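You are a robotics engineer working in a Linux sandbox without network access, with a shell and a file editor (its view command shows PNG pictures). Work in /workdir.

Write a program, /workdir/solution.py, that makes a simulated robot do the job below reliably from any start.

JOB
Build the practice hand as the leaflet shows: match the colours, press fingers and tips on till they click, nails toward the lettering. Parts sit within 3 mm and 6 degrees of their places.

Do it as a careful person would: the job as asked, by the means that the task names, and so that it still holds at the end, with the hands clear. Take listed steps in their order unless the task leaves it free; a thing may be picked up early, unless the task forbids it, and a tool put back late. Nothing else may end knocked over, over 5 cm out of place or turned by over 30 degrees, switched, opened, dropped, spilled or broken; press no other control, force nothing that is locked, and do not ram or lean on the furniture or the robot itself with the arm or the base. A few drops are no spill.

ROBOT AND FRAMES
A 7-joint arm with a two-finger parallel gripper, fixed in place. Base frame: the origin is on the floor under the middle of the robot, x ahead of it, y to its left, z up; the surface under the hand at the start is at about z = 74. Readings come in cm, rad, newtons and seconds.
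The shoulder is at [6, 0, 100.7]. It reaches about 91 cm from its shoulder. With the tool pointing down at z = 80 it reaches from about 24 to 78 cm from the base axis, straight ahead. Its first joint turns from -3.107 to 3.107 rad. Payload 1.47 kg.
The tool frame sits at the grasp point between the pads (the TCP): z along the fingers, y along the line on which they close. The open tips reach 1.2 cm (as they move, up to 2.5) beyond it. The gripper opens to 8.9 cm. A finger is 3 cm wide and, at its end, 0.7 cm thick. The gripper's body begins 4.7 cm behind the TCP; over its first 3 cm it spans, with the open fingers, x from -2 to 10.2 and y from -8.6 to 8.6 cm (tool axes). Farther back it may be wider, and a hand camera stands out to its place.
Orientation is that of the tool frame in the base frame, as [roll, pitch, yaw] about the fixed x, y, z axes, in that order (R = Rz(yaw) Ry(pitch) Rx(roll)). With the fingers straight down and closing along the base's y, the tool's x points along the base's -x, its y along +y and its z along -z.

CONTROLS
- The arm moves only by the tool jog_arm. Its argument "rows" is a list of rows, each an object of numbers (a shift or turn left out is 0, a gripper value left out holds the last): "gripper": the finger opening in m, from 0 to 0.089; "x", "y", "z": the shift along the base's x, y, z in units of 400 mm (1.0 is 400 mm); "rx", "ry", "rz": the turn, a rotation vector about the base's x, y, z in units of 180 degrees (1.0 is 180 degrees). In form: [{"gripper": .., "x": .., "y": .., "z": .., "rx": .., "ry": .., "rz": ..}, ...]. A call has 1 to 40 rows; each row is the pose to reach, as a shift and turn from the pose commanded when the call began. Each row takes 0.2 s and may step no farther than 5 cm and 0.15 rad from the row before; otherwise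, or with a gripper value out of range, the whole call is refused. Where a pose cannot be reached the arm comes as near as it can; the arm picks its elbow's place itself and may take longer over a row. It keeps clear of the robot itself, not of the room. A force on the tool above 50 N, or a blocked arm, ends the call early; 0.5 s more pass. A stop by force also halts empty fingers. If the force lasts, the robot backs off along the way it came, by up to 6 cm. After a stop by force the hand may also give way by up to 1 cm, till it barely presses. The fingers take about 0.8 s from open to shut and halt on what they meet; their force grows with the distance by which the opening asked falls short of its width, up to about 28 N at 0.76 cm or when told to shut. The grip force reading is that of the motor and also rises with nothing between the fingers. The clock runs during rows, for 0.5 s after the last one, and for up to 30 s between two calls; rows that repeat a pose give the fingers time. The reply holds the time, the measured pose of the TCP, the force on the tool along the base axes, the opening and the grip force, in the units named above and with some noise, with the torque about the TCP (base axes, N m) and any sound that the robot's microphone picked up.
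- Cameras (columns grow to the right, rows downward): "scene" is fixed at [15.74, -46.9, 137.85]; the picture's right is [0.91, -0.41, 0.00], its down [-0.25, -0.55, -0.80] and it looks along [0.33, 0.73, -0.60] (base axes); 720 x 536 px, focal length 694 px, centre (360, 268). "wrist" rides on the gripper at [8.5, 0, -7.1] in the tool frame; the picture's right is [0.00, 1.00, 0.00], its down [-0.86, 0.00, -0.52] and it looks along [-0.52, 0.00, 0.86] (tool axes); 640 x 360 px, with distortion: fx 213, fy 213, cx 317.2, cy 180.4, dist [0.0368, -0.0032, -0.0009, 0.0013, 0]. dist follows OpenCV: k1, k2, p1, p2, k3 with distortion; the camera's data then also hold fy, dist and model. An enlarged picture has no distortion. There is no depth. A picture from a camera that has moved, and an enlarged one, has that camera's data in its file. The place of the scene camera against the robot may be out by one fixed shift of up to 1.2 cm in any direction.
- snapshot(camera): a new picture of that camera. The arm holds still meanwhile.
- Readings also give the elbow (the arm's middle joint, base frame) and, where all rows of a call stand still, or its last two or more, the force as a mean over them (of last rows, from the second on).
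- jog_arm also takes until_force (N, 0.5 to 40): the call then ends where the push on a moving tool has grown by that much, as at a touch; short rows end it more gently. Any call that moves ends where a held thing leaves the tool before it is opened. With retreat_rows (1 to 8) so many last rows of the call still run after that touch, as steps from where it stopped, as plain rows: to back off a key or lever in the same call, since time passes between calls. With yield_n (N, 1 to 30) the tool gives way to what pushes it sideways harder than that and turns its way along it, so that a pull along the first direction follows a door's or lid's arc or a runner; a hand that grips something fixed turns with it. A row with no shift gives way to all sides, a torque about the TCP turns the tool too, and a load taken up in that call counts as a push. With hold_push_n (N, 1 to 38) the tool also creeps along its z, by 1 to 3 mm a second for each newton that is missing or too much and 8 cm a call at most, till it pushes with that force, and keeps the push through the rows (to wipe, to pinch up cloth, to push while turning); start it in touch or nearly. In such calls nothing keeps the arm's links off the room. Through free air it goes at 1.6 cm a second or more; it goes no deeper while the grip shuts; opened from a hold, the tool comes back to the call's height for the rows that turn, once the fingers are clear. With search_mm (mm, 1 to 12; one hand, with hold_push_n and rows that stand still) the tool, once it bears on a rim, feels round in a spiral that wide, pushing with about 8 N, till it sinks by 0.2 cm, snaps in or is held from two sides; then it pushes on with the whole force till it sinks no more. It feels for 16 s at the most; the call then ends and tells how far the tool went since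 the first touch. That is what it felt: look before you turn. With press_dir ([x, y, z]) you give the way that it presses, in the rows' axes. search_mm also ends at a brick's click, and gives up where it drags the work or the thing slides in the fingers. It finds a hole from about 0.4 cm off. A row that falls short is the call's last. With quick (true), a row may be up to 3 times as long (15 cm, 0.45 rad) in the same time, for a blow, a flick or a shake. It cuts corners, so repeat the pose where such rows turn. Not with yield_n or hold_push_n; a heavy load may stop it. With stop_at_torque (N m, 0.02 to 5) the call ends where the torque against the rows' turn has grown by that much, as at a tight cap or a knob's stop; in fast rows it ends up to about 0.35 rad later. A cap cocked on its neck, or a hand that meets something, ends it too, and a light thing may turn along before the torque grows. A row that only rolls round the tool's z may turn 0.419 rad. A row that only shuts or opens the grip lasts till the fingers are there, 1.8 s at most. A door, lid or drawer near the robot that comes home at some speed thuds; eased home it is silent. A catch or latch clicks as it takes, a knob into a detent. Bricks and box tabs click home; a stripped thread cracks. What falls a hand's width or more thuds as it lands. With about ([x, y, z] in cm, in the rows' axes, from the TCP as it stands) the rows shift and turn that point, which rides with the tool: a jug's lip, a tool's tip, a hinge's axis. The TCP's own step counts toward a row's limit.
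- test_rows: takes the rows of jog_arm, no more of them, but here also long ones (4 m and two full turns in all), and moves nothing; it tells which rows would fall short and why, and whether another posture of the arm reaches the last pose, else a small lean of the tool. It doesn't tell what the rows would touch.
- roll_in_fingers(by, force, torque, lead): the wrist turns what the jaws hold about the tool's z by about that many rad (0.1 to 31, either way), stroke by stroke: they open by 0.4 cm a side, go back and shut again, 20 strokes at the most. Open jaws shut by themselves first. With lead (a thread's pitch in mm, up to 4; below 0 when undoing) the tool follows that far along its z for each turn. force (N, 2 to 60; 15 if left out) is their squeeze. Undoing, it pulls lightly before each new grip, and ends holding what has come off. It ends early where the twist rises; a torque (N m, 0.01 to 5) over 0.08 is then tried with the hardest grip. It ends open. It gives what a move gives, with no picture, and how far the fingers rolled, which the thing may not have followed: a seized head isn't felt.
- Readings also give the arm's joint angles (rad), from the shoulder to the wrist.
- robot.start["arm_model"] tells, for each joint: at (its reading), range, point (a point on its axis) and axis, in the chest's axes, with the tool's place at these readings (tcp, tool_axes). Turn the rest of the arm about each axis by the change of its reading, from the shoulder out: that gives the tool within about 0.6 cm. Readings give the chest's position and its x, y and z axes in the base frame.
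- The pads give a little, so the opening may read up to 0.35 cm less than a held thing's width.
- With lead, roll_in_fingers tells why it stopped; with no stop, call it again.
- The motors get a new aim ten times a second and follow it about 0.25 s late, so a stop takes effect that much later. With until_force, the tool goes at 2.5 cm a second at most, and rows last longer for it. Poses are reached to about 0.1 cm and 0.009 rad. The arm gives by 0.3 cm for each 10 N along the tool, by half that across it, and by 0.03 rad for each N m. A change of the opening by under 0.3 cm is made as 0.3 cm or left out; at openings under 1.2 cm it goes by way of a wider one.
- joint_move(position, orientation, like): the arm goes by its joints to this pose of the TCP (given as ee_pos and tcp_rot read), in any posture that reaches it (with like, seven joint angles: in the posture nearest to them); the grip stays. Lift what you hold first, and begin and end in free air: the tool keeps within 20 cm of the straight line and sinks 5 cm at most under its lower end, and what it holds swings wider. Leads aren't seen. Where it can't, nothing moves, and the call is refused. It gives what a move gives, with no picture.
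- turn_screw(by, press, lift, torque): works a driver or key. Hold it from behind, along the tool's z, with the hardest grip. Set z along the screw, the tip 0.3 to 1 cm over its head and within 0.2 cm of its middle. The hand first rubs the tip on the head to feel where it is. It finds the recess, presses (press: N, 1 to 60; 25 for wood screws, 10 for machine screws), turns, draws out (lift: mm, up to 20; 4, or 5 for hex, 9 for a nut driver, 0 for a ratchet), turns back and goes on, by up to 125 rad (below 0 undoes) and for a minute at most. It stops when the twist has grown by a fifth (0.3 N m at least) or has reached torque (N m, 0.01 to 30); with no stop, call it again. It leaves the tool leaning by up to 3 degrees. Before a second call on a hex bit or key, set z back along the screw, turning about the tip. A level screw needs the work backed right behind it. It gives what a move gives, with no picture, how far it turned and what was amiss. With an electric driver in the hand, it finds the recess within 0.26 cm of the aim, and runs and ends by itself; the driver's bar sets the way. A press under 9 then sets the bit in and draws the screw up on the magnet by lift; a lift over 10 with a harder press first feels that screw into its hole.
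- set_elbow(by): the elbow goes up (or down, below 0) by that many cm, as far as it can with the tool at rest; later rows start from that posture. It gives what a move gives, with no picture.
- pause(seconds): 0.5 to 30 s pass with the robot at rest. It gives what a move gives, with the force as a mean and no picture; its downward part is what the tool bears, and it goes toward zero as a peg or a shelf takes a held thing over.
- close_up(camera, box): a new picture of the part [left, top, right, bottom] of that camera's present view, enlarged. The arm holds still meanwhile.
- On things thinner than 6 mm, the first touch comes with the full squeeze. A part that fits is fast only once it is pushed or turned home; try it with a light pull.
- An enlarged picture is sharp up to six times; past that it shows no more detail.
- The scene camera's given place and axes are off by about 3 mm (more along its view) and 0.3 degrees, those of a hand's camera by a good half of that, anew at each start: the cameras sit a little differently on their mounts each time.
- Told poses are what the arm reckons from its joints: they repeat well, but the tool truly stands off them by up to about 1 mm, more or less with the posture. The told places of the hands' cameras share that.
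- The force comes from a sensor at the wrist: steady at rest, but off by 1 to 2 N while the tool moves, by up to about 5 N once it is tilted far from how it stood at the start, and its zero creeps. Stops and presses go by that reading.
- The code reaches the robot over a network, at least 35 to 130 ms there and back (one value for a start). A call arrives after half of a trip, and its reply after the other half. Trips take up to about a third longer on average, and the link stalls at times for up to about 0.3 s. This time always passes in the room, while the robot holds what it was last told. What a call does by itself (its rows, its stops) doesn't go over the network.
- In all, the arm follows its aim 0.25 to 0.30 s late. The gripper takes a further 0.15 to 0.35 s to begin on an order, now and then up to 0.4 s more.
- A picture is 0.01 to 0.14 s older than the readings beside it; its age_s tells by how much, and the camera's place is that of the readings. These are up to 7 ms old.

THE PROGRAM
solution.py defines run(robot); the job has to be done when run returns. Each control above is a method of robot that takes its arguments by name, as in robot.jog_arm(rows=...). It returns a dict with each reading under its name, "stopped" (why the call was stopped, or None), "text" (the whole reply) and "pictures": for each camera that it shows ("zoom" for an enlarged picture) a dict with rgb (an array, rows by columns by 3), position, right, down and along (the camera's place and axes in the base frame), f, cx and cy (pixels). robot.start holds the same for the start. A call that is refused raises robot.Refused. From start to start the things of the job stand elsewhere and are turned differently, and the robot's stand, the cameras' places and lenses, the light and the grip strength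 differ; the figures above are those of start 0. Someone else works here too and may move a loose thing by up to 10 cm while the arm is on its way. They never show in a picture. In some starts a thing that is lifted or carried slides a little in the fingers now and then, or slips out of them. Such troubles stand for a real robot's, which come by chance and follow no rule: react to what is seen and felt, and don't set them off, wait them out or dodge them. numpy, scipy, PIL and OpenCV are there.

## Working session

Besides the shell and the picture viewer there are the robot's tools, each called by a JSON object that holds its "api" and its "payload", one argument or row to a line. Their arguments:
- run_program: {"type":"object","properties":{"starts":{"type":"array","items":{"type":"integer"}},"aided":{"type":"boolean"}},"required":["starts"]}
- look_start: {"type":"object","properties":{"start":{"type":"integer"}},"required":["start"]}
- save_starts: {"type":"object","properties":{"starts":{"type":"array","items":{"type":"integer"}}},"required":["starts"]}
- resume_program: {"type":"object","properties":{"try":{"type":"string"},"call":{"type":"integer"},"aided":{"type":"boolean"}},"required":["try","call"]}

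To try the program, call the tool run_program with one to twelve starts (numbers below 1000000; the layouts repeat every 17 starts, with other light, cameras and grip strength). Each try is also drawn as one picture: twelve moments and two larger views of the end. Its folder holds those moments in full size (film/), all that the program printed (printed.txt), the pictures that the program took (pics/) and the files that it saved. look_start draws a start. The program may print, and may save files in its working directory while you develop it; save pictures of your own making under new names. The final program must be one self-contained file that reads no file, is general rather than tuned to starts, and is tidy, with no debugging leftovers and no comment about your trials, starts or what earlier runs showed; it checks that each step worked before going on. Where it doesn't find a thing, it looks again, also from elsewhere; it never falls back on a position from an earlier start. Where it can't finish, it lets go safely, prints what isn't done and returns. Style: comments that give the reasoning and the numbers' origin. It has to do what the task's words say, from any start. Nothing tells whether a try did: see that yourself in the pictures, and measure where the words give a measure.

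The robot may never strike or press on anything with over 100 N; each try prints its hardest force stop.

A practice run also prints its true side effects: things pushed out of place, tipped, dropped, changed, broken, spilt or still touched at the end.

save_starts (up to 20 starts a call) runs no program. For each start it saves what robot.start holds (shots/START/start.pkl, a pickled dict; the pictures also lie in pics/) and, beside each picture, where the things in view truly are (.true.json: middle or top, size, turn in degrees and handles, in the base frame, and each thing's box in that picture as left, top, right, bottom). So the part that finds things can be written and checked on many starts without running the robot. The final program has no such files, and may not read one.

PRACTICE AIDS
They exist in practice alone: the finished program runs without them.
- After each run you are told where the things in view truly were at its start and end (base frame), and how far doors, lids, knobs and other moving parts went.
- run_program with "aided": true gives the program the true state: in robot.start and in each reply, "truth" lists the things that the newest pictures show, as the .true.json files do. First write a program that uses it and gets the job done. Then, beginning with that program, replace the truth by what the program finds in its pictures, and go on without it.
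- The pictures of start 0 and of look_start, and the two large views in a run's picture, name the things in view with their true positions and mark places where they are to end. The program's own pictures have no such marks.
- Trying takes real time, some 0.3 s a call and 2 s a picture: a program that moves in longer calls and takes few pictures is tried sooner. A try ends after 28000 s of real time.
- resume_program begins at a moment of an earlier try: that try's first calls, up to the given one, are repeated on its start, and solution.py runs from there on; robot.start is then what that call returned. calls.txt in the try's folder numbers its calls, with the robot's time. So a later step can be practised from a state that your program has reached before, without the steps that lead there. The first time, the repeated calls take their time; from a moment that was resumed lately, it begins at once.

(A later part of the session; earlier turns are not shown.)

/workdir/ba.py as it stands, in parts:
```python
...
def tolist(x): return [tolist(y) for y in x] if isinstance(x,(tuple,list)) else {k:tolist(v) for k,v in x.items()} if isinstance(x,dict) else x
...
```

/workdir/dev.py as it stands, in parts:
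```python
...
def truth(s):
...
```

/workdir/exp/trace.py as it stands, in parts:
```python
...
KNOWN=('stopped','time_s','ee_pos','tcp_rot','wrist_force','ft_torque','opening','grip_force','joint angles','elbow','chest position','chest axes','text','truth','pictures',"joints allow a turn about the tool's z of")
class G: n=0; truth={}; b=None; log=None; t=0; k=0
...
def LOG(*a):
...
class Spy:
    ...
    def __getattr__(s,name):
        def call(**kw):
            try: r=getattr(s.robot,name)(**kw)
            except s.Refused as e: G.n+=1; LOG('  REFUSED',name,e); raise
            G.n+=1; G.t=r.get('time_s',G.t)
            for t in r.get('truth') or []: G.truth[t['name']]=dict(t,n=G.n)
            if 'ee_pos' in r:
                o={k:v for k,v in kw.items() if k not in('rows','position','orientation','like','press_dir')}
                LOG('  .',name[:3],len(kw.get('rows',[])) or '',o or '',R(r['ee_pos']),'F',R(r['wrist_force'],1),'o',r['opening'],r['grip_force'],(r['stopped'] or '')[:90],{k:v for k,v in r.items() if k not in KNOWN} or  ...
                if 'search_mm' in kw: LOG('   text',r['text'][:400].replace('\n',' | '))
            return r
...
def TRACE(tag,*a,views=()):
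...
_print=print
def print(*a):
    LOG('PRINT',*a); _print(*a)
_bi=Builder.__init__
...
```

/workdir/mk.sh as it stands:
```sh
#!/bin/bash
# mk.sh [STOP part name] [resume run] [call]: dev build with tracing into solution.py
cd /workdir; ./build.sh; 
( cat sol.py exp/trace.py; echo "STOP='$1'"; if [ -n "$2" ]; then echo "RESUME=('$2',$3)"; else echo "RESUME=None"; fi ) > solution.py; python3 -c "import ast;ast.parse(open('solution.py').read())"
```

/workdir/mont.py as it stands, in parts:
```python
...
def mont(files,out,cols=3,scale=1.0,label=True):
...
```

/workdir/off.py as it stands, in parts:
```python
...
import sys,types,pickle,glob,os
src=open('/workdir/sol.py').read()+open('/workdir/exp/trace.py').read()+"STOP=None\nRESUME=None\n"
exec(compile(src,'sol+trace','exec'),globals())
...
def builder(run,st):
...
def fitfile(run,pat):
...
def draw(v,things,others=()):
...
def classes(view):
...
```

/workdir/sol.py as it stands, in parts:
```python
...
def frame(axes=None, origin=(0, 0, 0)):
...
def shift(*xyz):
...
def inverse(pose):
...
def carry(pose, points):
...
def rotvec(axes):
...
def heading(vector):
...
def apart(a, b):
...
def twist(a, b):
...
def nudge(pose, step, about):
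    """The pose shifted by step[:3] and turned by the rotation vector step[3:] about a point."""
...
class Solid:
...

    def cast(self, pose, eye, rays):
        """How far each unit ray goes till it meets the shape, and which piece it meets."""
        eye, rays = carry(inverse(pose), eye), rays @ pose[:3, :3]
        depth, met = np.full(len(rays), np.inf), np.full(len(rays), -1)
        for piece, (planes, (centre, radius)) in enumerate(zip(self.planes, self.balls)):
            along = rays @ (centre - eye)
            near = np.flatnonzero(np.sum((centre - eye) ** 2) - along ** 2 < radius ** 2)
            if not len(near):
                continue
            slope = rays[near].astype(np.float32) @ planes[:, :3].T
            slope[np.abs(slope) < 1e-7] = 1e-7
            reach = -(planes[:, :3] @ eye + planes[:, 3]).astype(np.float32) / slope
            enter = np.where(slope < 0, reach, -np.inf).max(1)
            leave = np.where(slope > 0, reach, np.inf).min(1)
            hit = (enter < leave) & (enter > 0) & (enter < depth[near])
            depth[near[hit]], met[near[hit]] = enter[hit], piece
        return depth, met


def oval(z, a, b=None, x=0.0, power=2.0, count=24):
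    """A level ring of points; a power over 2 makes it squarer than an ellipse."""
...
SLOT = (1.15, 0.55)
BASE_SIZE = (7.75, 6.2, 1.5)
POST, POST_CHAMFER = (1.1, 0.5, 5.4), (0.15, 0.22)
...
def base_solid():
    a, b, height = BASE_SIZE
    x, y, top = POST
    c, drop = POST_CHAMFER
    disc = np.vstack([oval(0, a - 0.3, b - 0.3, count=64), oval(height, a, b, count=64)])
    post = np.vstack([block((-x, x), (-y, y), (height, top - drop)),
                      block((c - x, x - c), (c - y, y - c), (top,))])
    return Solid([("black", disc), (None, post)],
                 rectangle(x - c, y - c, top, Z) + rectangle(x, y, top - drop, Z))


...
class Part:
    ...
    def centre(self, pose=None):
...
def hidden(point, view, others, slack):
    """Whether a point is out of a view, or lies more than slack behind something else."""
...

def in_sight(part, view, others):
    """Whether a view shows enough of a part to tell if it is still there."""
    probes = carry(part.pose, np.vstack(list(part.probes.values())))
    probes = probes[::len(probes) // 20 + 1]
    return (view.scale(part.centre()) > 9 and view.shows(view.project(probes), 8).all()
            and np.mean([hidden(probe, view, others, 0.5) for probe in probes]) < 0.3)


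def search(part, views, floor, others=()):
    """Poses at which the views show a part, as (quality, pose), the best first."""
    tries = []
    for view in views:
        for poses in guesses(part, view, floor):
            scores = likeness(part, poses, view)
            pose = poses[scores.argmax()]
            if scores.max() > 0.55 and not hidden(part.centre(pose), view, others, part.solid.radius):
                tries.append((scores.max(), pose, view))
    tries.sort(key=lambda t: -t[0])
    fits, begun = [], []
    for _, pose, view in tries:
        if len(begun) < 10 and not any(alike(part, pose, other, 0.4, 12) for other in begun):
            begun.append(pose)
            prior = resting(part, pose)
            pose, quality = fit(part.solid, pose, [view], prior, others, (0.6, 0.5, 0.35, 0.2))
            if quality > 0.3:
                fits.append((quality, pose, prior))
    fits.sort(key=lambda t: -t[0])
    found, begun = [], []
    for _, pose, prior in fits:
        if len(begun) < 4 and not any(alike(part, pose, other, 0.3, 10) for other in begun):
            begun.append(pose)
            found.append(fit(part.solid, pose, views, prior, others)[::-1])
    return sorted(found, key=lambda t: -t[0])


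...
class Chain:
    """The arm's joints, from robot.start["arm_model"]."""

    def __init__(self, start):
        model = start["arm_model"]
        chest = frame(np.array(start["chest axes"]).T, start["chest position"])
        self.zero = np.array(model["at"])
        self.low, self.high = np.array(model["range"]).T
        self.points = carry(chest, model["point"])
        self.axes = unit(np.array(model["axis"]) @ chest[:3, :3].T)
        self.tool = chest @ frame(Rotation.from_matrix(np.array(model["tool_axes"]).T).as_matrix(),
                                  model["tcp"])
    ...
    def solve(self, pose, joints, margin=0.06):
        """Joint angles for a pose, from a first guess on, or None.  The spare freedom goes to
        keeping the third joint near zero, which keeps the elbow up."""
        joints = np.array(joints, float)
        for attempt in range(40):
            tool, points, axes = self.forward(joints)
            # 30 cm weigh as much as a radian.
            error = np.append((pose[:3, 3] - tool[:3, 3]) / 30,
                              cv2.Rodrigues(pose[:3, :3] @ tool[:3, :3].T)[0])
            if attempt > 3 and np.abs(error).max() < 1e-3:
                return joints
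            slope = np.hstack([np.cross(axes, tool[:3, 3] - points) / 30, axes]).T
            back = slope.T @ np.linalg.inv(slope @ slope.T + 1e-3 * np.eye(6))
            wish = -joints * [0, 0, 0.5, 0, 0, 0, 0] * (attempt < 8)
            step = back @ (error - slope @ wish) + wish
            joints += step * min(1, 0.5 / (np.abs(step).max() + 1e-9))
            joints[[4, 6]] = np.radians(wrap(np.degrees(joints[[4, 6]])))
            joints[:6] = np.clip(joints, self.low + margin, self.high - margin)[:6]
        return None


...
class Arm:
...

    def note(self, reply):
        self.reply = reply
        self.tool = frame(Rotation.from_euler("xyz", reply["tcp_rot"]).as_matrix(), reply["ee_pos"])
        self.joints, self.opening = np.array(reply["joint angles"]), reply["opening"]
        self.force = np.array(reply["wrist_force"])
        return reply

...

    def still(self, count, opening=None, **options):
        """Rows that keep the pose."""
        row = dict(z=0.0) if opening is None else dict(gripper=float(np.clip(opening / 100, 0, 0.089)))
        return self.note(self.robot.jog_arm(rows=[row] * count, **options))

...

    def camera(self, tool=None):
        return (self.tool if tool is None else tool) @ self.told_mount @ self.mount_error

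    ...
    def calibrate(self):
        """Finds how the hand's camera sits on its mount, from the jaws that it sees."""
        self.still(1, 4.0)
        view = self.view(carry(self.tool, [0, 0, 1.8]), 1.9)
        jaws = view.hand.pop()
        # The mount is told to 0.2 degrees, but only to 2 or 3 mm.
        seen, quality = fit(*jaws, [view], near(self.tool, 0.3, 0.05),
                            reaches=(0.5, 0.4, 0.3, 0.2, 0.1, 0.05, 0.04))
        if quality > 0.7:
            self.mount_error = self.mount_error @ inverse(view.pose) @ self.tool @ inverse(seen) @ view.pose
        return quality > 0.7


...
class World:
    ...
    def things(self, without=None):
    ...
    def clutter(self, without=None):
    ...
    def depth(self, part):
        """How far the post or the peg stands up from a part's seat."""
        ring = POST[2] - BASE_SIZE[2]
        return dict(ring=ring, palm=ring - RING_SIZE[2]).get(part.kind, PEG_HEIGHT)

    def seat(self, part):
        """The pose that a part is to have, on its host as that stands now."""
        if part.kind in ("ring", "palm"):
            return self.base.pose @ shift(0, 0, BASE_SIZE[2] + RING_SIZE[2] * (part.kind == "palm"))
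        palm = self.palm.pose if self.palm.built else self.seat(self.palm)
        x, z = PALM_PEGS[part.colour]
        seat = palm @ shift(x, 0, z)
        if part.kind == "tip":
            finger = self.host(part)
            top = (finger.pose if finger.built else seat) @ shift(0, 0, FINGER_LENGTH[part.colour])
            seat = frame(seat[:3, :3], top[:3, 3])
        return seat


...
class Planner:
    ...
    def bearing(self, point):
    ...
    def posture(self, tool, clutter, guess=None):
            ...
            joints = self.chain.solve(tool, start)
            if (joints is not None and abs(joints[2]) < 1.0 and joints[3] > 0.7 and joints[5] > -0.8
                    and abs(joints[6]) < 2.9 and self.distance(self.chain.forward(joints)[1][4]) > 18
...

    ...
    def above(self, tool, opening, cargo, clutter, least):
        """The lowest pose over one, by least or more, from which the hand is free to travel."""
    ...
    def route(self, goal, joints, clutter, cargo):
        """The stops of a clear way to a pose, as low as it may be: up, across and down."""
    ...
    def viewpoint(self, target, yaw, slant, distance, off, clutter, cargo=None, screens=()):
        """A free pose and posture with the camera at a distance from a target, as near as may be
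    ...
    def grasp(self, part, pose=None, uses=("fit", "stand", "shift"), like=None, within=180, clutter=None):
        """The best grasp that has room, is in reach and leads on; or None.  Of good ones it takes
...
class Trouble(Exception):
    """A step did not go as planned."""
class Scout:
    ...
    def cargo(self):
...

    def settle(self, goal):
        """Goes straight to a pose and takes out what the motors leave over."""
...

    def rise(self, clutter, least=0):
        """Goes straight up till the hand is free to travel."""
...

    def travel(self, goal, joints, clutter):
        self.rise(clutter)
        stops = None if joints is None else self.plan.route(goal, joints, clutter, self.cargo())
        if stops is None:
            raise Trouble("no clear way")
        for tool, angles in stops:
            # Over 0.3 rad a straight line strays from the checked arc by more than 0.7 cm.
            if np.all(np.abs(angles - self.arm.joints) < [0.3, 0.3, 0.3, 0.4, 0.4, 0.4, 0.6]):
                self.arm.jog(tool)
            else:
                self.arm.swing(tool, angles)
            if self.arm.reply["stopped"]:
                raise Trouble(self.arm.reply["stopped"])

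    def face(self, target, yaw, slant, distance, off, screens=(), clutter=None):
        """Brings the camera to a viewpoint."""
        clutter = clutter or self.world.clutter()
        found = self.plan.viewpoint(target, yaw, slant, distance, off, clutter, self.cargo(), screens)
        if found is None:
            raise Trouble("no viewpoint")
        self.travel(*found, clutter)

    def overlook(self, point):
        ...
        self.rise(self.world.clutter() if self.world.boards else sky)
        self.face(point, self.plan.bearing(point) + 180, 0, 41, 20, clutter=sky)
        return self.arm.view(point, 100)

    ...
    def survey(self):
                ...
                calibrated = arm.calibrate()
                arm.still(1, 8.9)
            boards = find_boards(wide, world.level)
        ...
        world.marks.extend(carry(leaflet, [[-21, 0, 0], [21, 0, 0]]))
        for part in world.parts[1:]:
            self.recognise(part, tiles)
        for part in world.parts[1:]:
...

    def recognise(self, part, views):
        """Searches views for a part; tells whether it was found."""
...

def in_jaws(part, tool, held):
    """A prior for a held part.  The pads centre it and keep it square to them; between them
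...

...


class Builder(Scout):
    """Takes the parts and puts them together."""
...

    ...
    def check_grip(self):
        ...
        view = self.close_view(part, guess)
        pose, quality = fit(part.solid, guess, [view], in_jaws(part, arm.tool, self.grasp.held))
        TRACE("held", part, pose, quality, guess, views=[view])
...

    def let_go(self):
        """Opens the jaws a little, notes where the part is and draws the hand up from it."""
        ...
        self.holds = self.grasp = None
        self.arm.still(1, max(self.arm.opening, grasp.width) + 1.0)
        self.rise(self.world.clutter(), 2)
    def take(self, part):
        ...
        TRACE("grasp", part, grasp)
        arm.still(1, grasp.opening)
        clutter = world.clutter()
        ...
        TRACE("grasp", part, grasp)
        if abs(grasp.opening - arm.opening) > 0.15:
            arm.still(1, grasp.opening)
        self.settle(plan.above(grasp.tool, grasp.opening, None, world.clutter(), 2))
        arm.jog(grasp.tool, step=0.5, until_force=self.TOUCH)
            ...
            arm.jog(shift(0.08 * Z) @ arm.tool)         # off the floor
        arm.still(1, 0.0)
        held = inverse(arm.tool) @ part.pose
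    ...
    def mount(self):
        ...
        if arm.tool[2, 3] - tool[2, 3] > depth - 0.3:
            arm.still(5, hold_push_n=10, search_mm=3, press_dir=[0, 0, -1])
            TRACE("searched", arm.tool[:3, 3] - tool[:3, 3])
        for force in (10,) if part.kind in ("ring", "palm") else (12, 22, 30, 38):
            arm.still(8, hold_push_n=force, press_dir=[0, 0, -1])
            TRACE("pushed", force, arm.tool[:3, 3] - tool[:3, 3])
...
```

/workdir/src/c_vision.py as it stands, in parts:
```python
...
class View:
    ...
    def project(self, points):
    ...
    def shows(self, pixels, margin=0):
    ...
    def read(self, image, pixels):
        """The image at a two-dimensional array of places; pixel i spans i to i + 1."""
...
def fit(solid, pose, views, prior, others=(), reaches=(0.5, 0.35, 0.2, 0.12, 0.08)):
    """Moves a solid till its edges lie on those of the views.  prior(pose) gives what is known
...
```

```bash
cd /workdir; cat $(ls -d runs/*_start0 | tail -1)/log.txt
```

```text
swing                      t3.0 [ 0.01  0.   -0.03] [-0.03  0.14 -0.1 ]
(0, 0, 0) n1 r0            t3.8 [ 0.    0.04 -0.01] [-0.03  0.14  0.08]
(0, 0, 0) n1 r0            t4.7 [ 0.    0.04 -0.01] [-0.03  0.14  0.08]
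(0, 0, 0) n1 r0            t5.5 [ 0.    0.04 -0.01] [-0.03  0.14  0.08]
pause                      t7.1 [ 0.    0.04 -0.01] [-0.03  0.14  0.08]
(0.1, 0, 0) n1 r0          t7.9 [ 0.   -0.03  0.  ] [-0.03  0.14  0.08]
  pause                    t9.0 [-0.01 -0.02  0.  ] [-0.03  0.14  0.08]
(0.1, 0, 0) n1 r0          t9.8 [ 0.03  0.05 -0.03] [-0.03  0.14  0.08]
  pause                    t10.9 [ 0.01  0.05 -0.03] [-0.03  0.14  0.08]
(-0.1, 0, 0) n1 r0         t11.7 [-0.01  0.    0.  ] [-0.03  0.14  0.08]
  pause                    t12.8 [0. 0. 0.] [-0.03  0.14  0.08]
(-0.1, 0, 0) n1 r0         t13.7 [-0.01  0.05 -0.01] [-0.03  0.14  0.08]
  pause                    t14.9 [ 0.    0.04 -0.01] [-0.03  0.14  0.08]
(0, 0.1, 0) n1 r0          t15.7 [ 0.03  0.02 -0.03] [-0.03  0.14  0.08]
  pause                    t16.8 [ 0.03  0.02 -0.03] [-0.03  0.14  0.08]
(0, -0.1, 0) n1 r0         t17.6 [0.02 0.02 0.  ] [0.06 0.07 0.08]
  pause                    t18.7 [0.02 0.03 0.  ] [-0.03  0.14  0.08]
(0, 0, -1) n1 r0           t19.6 [-0.01 -0.02  0.05] [0.06 0.07 0.02]
  pause                    t20.6 [-0.04 -0.01  0.03] [-0.03  0.14  0.08]
(0, 0, 1) n1 r0            t21.5 [0.06 0.   0.03] [0.06 0.07 0.08]
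  pause                    t22.6 [0.06 0.   0.01] [-0.03  0.14  0.08]
(0.1, 0, 0) n1 r2          t23.8 [-0.04  0.    0.02] [-0.03  0.14  0.08]
(-0.1, 0, 0) n1 r2         t25.0 [0.06 0.   0.02] [-0.03  0.14  0.08]
(0, 0, -1) n1 r2           t26.3 [ 0.    0.01 -0.02] [-0.03  0.14  0.08]
(0, 0, 1) n1 r2            t27.5 [-0.01  0.    0.04] [0.06 0.07 0.08]
(0, 0, -1) n1 r2           t28.7 [ 0.   -0.03  0.01] [-0.03  0.14  0.08]
(0, 0, 1) n1 r2            t30.0 [-0.02  0.03  0.04] [0.06 0.07 0.08]
(3, 0, 0) n1 r2            t31.3 [ 0.02 -0.03  0.02] [-0.03  0.14  0.08]
(-3, 0, 0) n1 r2           t32.6 [-0.01 -0.03 -0.01] [0.06 0.07 0.08]
(0, 3, 0) n1 r2            t33.8 [-0.01  0.02  0.02] [-0.03  0.14  0.08]
(0, -3, 0) n1 r2           t35.0 [-0.02 -0.01 -0.02] [0.06 0.07 0.08]
(0, 0, -1) n4 r0 F         t36.5 [ 0.02  0.03 -0.02] [-0.03  0.14  0.08]
(0, 0, -1) n4 r0 F         t37.9 [-0.02  0.   -0.03] [-0.03  0.14  0.08]
(0, 0, -1) n4 r0 F         t39.3 [-0.03 -0.01 -0.03] [-0.03  0.14  0.08]
(0, 0, 3) n4 r0 F          t41.2 [ 0.01 -0.01 -0.01] [0.06 0.07 0.08]
(0, 0, -3) n4 r0 F         t43.0 [-0.03  0.04 -0.03] [-0.03  0.14  0.08]
(0, 0, 3) n4 r0 F          t44.9 [-0.04 -0.01  0.02] [0.06 0.07 0.08]
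(3, 0, 0) n1 r0            t45.7 [-0.03  0.02  0.01] [0.04 0.23 0.08]
(0, 0, 0) n1 r0            t46.5 [-0.05 -0.03  0.  ] [-0.03  0.14  0.08]
(-3, 0, 0) n1 r0           t47.4 [-0.02 -0.04  0.  ] [-0.02 -0.03  0.02]
(0, 0, 0) n1 r0            t48.2 [ 0.   -0.02  0.  ] [-0.03  0.14  0.08]
(0, 0, -4) n1 r0           t49.0 [0.   0.03 0.05] [-0.03  0.14  0.08]
(0, 0, 0) n1 r0            t49.9 [-0.01  0.    0.03] [-0.03  0.14  0.08]
(0, 0, 4) n1 r0            t50.7 [-0.01  0.    0.02] [0.06 0.07 0.08]
(0, 0, 0) n1 r0            t51.5 [ 0.01 -0.02 -0.02] [-0.03  0.14  0.08]
```

```bash
cd /workdir; cat > ed.py <<'EOF'
def sub(f,a,b,n=1):
    f='/workdir/'+(f if '/' in f else 'src/'+[x for x in __import__('os').listdir('/workdir/src') if x.startswith(f+'_')][0])
    s=open(f).read(); assert s.count(a)==n,(f,a,s.count(a)); open(f,'w').write(s.replace(a,b))
def between(f,a,b,new):
    f='/workdir/'+(f if '/' in f else 'src/'+[x for x in __import__('os').listdir('/workdir/src') if x.startswith(f+'_')][0])
    s=open(f).read(); assert s.count(a)==1,(f,a,s.count(a)); i=s.index(a); j=len(s) if b is None else s.index(b,i+1); open(f,'w').write(s[:i]+new+s[j:])
EOF
python3 - <<'EOF'
from ed import *
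sub('exp/trace.py',"    LOG('PRINT',*a); _print(*a)","    if G.log is not __import__('sys').stdout and G.log: LOG('PRINT',*a)\n    _print(*a)")
sub('exp/trace.py',"(r['stopped'] or '')[:90],{k:v for k,v in r.items() if k not in KNOWN} or '')","(r['stopped'] or '').replace('the force on the tool changed by as much as was asked','FORCE')[:130],{k:v for k,v in r.items() if k not in KNOWN and not k.startswith('stopped') and (k!='mean force' or 'hold_push_n' in kw)} or '')")
# dome
sub('b','BASE_SIZE = (7.75, 6.2, 1.5)','BASE_SIZE, BASE_CROWN = (7.75, 6.2, 1.5), 1.8      # its top is domed')
sub('b','oval(height, a, b, count=64)])','oval(height, a, b, count=64),\n                      oval(BASE_CROWN, 0.4 * a, 0.4 * b)])')
sub('b','(height, top - drop))','(BASE_CROWN, top - drop))')
sub('g','POST[2] - BASE_SIZE[2]','POST[2] - BASE_CROWN')
sub('g','shift(0, 0, BASE_SIZE[2] + RING','shift(0, 0, BASE_CROWN + RING')
sub('b','''    def cast(self''','''    def contains(self, pose, points):
        local = carry(inverse(pose), points)
        return np.any([np.all(local @ planes[:, :3].T + planes[:, 3] < 0, axis=1)
                       for planes in self.planes], axis=0)

    def cast(self''')
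sub('d','''def in_sight(''','''def overlaps(part, pose, others):
    """Whether a part at a pose would lie within other things."""
    probes = carry(pose, next(iter(part.probes.values())))
    return any(solid.contains(at, probes).mean() > 0.3 for solid, at in others)


def in_sight(''')
sub('d','''            if scores.max() > 0.55 and not hidden(part.centre(pose), view, others, part.solid.radius):''','''            if (scores.max() > 0.55 and not overlaps(part, pose, others)
                    and not hidden(part.centre(pose), view, others, part.solid.radius)):''')
sub('d','''            if quality > 0.3:
                fits''','''            if quality > 0.3 and not overlaps(part, pose, others):
                fits''')
sub('i','''        for part in world.parts[1:]:
            self.recognise(part, tiles)''','''        # A finger's peg may pass for a nail, but not the other way round: tips come last.
        for part in sorted(world.parts[1:], key=lambda p: p.kind == "tip"):
            self.recognise(part, tiles)''')
# mast
sub('e','''keeping the third joint near zero, which keeps the elbow up."""''','''keeping the elbow up (the third joint near zero) and off the mast."""''')
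sub('e','''            wish = -joints * [0, 0, 0.5, 0, 0, 0, 0] * (attempt < 8)
''','''            wish = np.zeros(7)
            wish[[0, 2]] = -np.array([3 * max(0, joints[0] - self.MAST + 0.2), 0.4 * joints[2]]) * (attempt < 12)
''')
sub('e','if attempt > 3 and np.abs(error).max() < 1e-3:','if attempt > 3 + 6 * (joints[0] > self.MAST - 0.2) and np.abs(error).max() < 1e-3:')
sub('e','''    """The arm's joints, from robot.start["arm_model"]."""
''','''    """The arm's joints, from robot.start["arm_model"]."""
    MAST = 1.7        # rad of the first joint: beyond it the elbow meets the mast on the stand
''')
sub('h','abs(joints[2]) < 1.0 and','joints[0] < self.chain.MAST and abs(joints[2]) < 1.0 and')
# aim
between('f','    def note(self','    def still(','''    def note(self, reply, aim=None):
        """Takes in a reply.  Rows count from the commanded pose, and the tool scatters about that
        by 0.5 mm, so that pose is kept as long as the tool bears it out."""
        self.reply = reply
        self.tool = frame(Rotation.from_euler("xyz", reply["tcp_rot"]).as_matrix(), reply["ee_pos"])
        self.joints, self.opening = np.array(reply["joint angles"]), reply["opening"]
        self.force = np.array(reply["wrist_force"])
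        kept = aim is not None and not reply["stopped"] and apart(aim, self.tool) < 0.14
        self.aim = aim if kept and twist(aim, self.tool) < 0.8 else self.tool
        return reply

    def jog(self, *stops, opening=None, step=4.0, rest=0, **options):
        """Straight moves from stop to stop in rows of so many cm, then so many rows at rest."""
        poses = []
        for start, end in zip((self.aim, *stops), stops):
            move = np.append(end[:3, 3] - start[:3, 3], rotvec(end @ inverse(start)))
            count = int(max(np.linalg.norm(move[:3]) / step, np.linalg.norm(move[3:]) / 0.14)) + 1
            poses += [nudge(start, move * (i + 1) / count, start[:3, 3]) for i in range(count)]
        poses += poses[-1:] * rest
        grip = {} if opening is None else dict(gripper=float(np.clip(opening / 100, 0, 0.089)))
        while poses:
            batch, poses = poses[:40], poses[40:]
            moves = [np.append((pose[:3, 3] - self.aim[:3, 3]) / 40, rotvec(pose @ inverse(self.aim)) / np.pi)
                     for pose in batch]
            rows = [dict(zip(("x", "y", "z", "rx", "ry", "rz"), move.tolist()), **grip) for move in moves]
            if self.note(self.robot.jog_arm(rows=rows, **options), batch[-1])["stopped"]:
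                break
        return self.reply

''')
between('f','    def still(','    def camera(','''    def grip(self, opening):
        return self.jog(self.aim, opening=opening)

    def press(self, force, rows, **options):
        """Pushes straight down with a force."""
        return self.note(self.robot.jog_arm(rows=[dict(z=0.0)] * rows, hold_push_n=force,
                                            press_dir=[0, 0, -1], **options))

    def swing(self, goal, joints):
        return self.note(self.robot.joint_move(
            position=goal[:3, 3].tolist(), like=list(map(float, joints)),
            orientation=Rotation.from_matrix(goal[:3, :3]).as_euler("xyz").tolist()), goal)

''')
sub('f','self.still(1, 4.0)','self.grip(4.0)')
sub('i','arm.still(1, 8.9)','arm.grip(8.9)')
between('i','    def settle(','    def rise(','''    def settle(self, goal, opening=None):
        """Goes straight to a pose, and once more if it lands off it."""
        for _ in range(2):
            self.arm.jog(goal, opening=opening)
            if self.arm.aim is not self.arm.tool:
                return
        if apart(self.arm.tool, goal) > 0.3 or twist(self.arm.tool, goal) > 2:
            raise Trouble("the arm falls short")

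''')
between('i','    def travel(','    def face(','''    def travel(self, goal, joints, clutter):
        arm = self.arm
        self.rise(clutter)
        stops = None if joints is None else self.plan.route(goal, joints, clutter, self.cargo())
        if stops is None:
            raise Trouble("no clear way")
        # Within these steps a straight line strays from the checked arc by 0.7 cm at most.
        steps = np.abs(np.diff([arm.joints] + [angles for _, angles in stops], axis=0))
        short = np.all(steps < [0.3, 0.35, 0.3, 0.45, 0.4, 0.4, 0.8], axis=1)
        for straight, group in itertools.groupby(zip(short, stops), key=lambda t: t[0]):
            group = [stop for _, stop in group]
            if straight:
                arm.jog(*(tool for tool, _ in group))
            else:
                for tool, angles in group:
                    arm.swing(tool, angles)
            if arm.reply["stopped"]:
                raise Trouble(arm.reply["stopped"])

''')
sub('i','''        self.face(point, self.plan.bearing(point) + 180, 0, 41, 20, clutter=sky)''','''        self.face(point, self.plan.bearing(point) + 180, 0, 42.5, 20, clutter=sky)''')
sub('j','self.arm.still(1, max(','self.arm.grip(max(')
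sub('j','''        if abs(grasp.opening - arm.opening) > 0.15:
            arm.still(1, grasp.opening)
        self.settle(plan.above(grasp.tool, grasp.opening, None, world.clutter(), 2))''','''        self.settle(plan.above(grasp.tool, grasp.opening, None, world.clutter(), 2), grasp.opening)''')
sub('j','arm.still(1, grasp.opening)','arm.grip(grasp.opening)')
sub('j','arm.still(1, 0.0)','arm.grip(0.0)')
sub('j','arm.still(5, hold_push_n=10, search_mm=3, press_dir=[0, 0, -1])','arm.press(10, 5, search_mm=3)')
sub('j','arm.still(8, hold_push_n=force, press_dir=[0, 0, -1])','arm.press(force, 8)')
between('j','def in_jaws','class Builder','''def in_jaws(part, tool, held, play):
    """A prior for a held part.  The pads centre it and keep it square to them; between them it
    may have slid or swung by play times the usual error, and a round part may have rolled."""
    back, pinch = inverse(tool), carry(inverse(held), 1.5 * Z)

    def prior(pose):
        moved = carry(back @ pose, pinch) - 1.5 * Z
        turned = np.degrees(cv2.Rodrigues((back @ pose @ inverse(held))[:3, :3])[0][:, 0])
        rolled = turned @ held[:3, 2] * (part.kind in ("finger", "tip"))
        turned = (turned - rolled * held[:3, 2]) / [1, play, 1]
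        return np.hstack([moved / [0.05 * play, 0.05, 0.05 * play], turned, rolled / (1 + play)])
    return prior


''')
between('j','        pose, quality = fit(part.solid, guess','    def let_go','''        pose, quality = fit(part.solid, guess, [view], in_jaws(part, arm.tool, self.grasp.held, 1),
                            reaches=(0.25, 0.15, 0.1, 0.08))
        TRACE("held", part, pose, quality, guess, views=[view])
        if quality < 0.75:
            slid, better = fit(part.solid, guess, [view], in_jaws(part, arm.tool, self.grasp.held, 8),
                               reaches=(0.9, 0.7, 0.5, 0.35, 0.2, 0.12, 0.08))
            TRACE("held", part, slid, better, guess, views=[view])
            if better > max(quality + 0.15, self.SURE):
                pose, quality = slid, better
        if quality > self.SURE:
            self.grasp = self.grasp._replace(held=inverse(arm.tool) @ pose)

''')
EOF
./mk.sh "orange finger"; cat > t.py <<'EOF'
from off import *
b=builder('011_start9',44); p=b.world.ring; cl=b.world.clutter(); g=b.plan.grasp(p); print(g.joints)
T,q=b.plan.viewpoint(p.centre(),heading(-g.tool[:3,0]),0,16+2*p.solid.radius,14,cl); print(T[:3,3],q)
out=[]
for run in ('011_start0','011_start9'):
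    b,vs,d=fitfile(run,'*survey'); vs=vs[:17]
    for p in b.world.parts[3:]: p.pose=None
    for p in sorted(b.world.parts[3:],key=lambda p:p.kind=='tip'): b.recognise(p,vs)
    c=np.array(G.truth['red nailed fingertip']['centre'])
    for v in [v for v in vs if v.shows(v.project(c),30)][:2]:
        u=v.project(c).astype(int)
        for im in (draw(v,b.world.things()),classes(v)): out.append(cv2.resize(im[max(0,u[1]-50):u[1]+50,max(0,u[0]-50):u[0]+50],None,fx=3,fy=3,interpolation=cv2.INTER_NEAREST))
mont(out,'view/a.png',4)
EOF
python3 t.py
```

```text
[ 1.61  1.15  0.35  0.91 -0.55  1.    1.1 ]
[-10.33  68.04  88.22] [ 1.6   0.83  0.43  1.17 -0.58  1.11  1.23]
0 t0 recognise red finger [0.88, 0.84, 0.5] T(-44) d[0.15 -0.13 -0.05] tilt 96/94 yaw 151/-45
0 t0 recognise orange finger [0.95, 0.4, 0.32] T(-44) d[0.06 -0.16 -0.12] tilt 90/91 yaw 7/152
0 t0 recognise green finger [0.94, 0.15] T(-44) d[0.16 -0.18 -0.30] tilt 89/91 yaw -153/-150
0 t0 recognise blue finger [0.91, 0.42, 0.31] T(-44) d[0.16 -0.11 -0.06] tilt 0/0 yaw -1/-90
0 t0 recognise purple finger [0.9] T(-44) d[0.13 -0.13 -0.12] tilt 0/0 yaw -3/-90
0 t0 recognise red tip [0.83, 0.38, 0.28] T(-44) d[0.15 -0.16 -0.05] tilt 90/93 yaw 55/47
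0 t0 recognise orange tip [0.87, 0.81, 0.81, 0.67] T(-44) d[0.17 -0.19 -0.07] tilt 92/92 yaw -13/-12
0 t0 recognise green tip [0.73, 0.71, 0.7, 0.7] T(-44) d[0.10 -0.20 0.02] tilt 85/92 yaw 62/48
0 t0 recognise blue tip [0.83, 0.78, 0.36, 0.3] T(-44) d[0.07 -0.19 -0.15] tilt 93/92 yaw 84/88
0 t0 recognise purple tip [0.83, 0.82, 0.51, 0.44] T(-44) d[0.16 -0.13 0.03] tilt 94/92 yaw 28/38
0 t0 recognise red finger [0.93, 0.57, 0.54, 0.33] T(-44) d[0.17 -0.11 -0.25] tilt 93/94 yaw 54/143
0 t0 recognise orange finger [0.91, 0.45, 0.41, 0.25] T(-44) d[0.17 -0.02 -0.18] tilt 91/91 yaw -19/-22
0 t0 recognise green finger [0.96, 0.96, 0.15] T(-44) d[0.10 -0.03 -0.16] tilt 89/91 yaw -94/86
0 t0 recognise blue finger [0.95, 0.86] T(-44) d[0.05 -0.15 -0.17] tilt 93/91 yaw -48/44
0 t0 recognise purple finger [0.88, 0.84, 0.35, 0.27] T(-44) d[0.10 -0.03 -0.10] tilt 92/92 yaw 80/-110
0 t0 recognise red tip [0.88, 0.34, 0.34] T(-44) d[0.02 -0.02 -0.13] tilt 92/93 yaw -48/-51
0 t0 recognise orange tip [0.85, 0.84, 0.77, 0.75] T(-44) d[0.13 -0.05 -0.17] tilt 89/91 yaw 163/174
0 t0 recognise green tip [0.89, 0.89, 0.58, 0.51] T(-44) d[0.03 -0.10 -0.22] tilt 93/92 yaw 65/74
0 t0 recognise blue tip [0.82, 0.82, 0.81] T(-44) d[0.04 -0.02 0.12] tilt 97/92 yaw 56/73
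0 t0 recognise purple tip [0.82, 0.77, 0.74, 0.73] T(-44) d[0.13 -0.09 -0.09] tilt 94/92 yaw 97/104
```

```bash
cd /workdir; cat > lg.sh <<'EOF'
#!/bin/bash
# lg.sh run [from call] [to call] [all]: the log of a run
f=runs/$1/log.txt; awk -v a=${2:-0} -v b=${3:-99999} '($1+0>=a && $1+0<=b) || $1 !~ /^[0-9]+$/' $f | if [ -n "$4" ]; then cat; else grep -v -E '^[0-9]+ t[0-9]+   \. (jog [0-9]+|joi )  \[.*[0-9]  $'; fi | cut -c1-210
EOF
chmod +x lg.sh
```

```text
(no output)
```

{"api": "run_program", "payload": {
  "starts": [0,9],
  "aided": true
}}

```text
start 0: the program ran to its end; ended at 179 s after 170 calls; force stops 1, the hardest at 50 N; side effects: ph palm is still touched; ph thumb is still touched; picture: runs/013_start0/film.png
truly, at the start (base frame, cm): hand base middle [44.6, 25.9, 76.7], turned -130.0 degrees; wrist ring middle [55.6, 42.6, 75.5], turned 13.0 degrees; plastic palm middle [54.2, 54.1, 79.8], turned -83.0 degrees; plastic thumb middle [52.5, 1.3, 75.8], turned -45.0 degrees; red nailed fingertip middle [48.2, -0.4, 75.7], turned 47.0 degrees; orange pegged finger middle [39.0, 1.1, 75.7], turned 152.0 degrees; orange nailed fingertip middle [49.1, -5.4, 75.6], turned -12.0 degrees; green pegged finger middle [54.8, 7.4, 75.7], turned -150.0 degrees; green nailed fingertip middle [50.5, -11.1, 74.9], turned 48.0 degrees; blue pegged finger middle [55.8, -3.0, 77.7], turned -90.0 degrees; blue nailed fingertip middle [42.8, 11.9, 75.6], turned 88.0 degrees; purple pegged finger middle [50.8, 6.0, 76.7], turned -90.0 degrees; purple nailed fingertip middle [55.1, -13.2, 74.7], turned 38.0 degrees; parts board middle [48.0, 47.5, 75.2], turned -90.0 degrees
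truly, at the end (base frame, cm): hand base middle [44.6, 25.8, 76.7], turned -131.0 degrees; wrist ring middle [44.5, 25.8, 76.5], turned 49.0 degrees; plastic palm middle [45.7, 27.0, 82.3], turned -131.0 degrees; plastic thumb middle [49.1, 31.0, 87.5], turned 119.0 degrees; red nailed fingertip middle [48.2, -0.4, 75.7], turned 47.0 degrees; orange pegged finger middle [39.0, 1.1, 75.7], turned 152.0 degrees; orange nailed fingertip middle [49.1, -5.4, 75.6], turned -12.0 degrees; green pegged finger middle [54.8, 7.4, 75.7], turned -150.0 degrees; green nailed fingertip middle [50.5, -11.1, 74.9], turned 48.0 degrees; blue pegged finger middle [55.8, -3.0, 77.7], turned -90.0 degrees; blue nailed fingertip middle [42.8, 11.9, 75.6], turned 88.0 degrees; purple pegged finger middle [50.8, 6.0, 76.7], turned -90.0 degrees; purple nailed fingertip middle [55.1, -13.2, 74.7], turned 38.0 degrees; parts board middle [48.0, 47.5, 75.2], turned -90.0 degrees; practice hand leaflet middle [74.7, 16.5, 87.3], turned -83.0 degrees; parts board middle [48.0, 3.0, 74.8], turned -90.0 degrees
no way to take the ring
the arm falls short
no clear way
the arm falls short
no clear way
the arm falls short
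no clear way
the arm falls short
Traceback (most recent call last):
  File "solution.py", line 1874, in run
    try: _run(spy)
         ~~~~^^^^^
  File "solution.py", line 1768, in run
    builder.build(part)
    ~~~~~~~~~~~~~^^^^^^
  File "solution.py", line 1861, in _build
    if not part.built: _bb(s,part)
                       ~~~^^^^^^^^
  File "solution.py", line 1761, in build
    raise Trouble(f"the {part.name} is not built in")
<run_path>.Trouble: the red finger is not built in

start 9: the program ran to its end; ended at 206 s after 195 calls; force stops 0; side effects: ph thumb is still touched; picture: runs/013_start9/film.png
truly, at the start (base frame, cm): hand base middle [10.4, 55.2, 76.7], turned -26.0 degrees; wrist ring middle [-6.2, 73.3, 75.5], turned 51.0 degrees; plastic palm middle [11.3, 73.3, 79.8], turned 125.0 degrees; plastic thumb middle [48.2, 36.8, 75.0], turned 143.0 degrees; red nailed fingertip middle [25.1, 37.7, 75.7], turned -51.0 degrees; orange pegged finger middle [45.9, 39.6, 74.9], turned -22.0 degrees; orange nailed fingertip middle [39.2, 32.5, 74.8], turned 174.0 degrees; green pegged finger middle [27.8, 47.7, 75.7], turned 86.0 degrees; green nailed fingertip middle [38.7, 38.7, 75.6], turned 74.0 degrees; blue pegged finger middle [37.0, 27.4, 74.9], turned 44.0 degrees; blue nailed fingertip middle [14.6, 35.4, 74.8], turned 73.0 degrees; purple pegged finger middle [42.3, 32.4, 74.8], turned -110.0 degrees; purple nailed fingertip middle [33.4, 43.6, 75.5], turned 104.0 degrees; parts board middle [0.4, 74.6, 75.2], turned -45.0 degrees; parts board middle [31.8, 43.1, 74.8], turned -45.0 degrees
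truly, at the end (base frame, cm): hand base middle [10.3, 54.9, 76.7], turned -25.0 degrees; wrist ring middle [10.3, 54.9, 76.5], turned -24.0 degrees; plastic palm middle [9.1, 55.5, 82.2], turned -25.0 degrees; plastic thumb middle [24.1, 53.7, 88.9], turned -39.0 degrees; red nailed fingertip middle [25.2, 37.7, 75.8], turned -49.0 degrees; orange pegged finger middle [45.9, 39.6, 74.9], turned -22.0 degrees; orange nailed fingertip middle [39.2, 32.5, 74.8], turned 174.0 degrees; green pegged finger middle [27.8, 47.7, 75.7], turned 86.0 degrees; green nailed fingertip middle [38.7, 38.8, 75.7], turned 75.0 degrees; blue pegged finger middle [37.0, 27.4, 74.9], turned 44.0 degrees; blue nailed fingertip middle [14.6, 35.4, 74.8], turned 73.0 degrees; purple pegged finger middle [42.3, 32.4, 74.8], turned -110.0 degrees; purple nailed fingertip middle [33.4, 43.7, 75.6], turned 105.0 degrees; parts board middle [31.8, 43.1, 74.8], turned -45.0 degrees; practice hand leaflet middle [40.1, 74.3, 87.3], turned -42.0 degrees; parts board middle [0.4, 74.6, 75.2], turned -45.0 degrees
the red finger has moved
the arm falls short
the arm falls short
stopped in row 3: the held thing left the tool; the commanded pose is now the measured one
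it found no way there; nothing moved
it found no way there; nothing moved
Traceback (most recent call last):
  File "solution.py", line 1874, in run
    try: _run(spy)
         ~~~~^^^^^
  File "solution.py", line 1768, in run
    builder.build(part)
    ~~~~~~~~~~~~~^^^^^^
  File "solution.py", line 1861, in _build
    if not part.built: _bb(s,part)
                       ~~~^^^^^^^^
  File "solution.py", line 1761, in build
    raise Trouble(f"the {part.name} is not built in")
<run_path>.Trouble: the red finger is not built in
```

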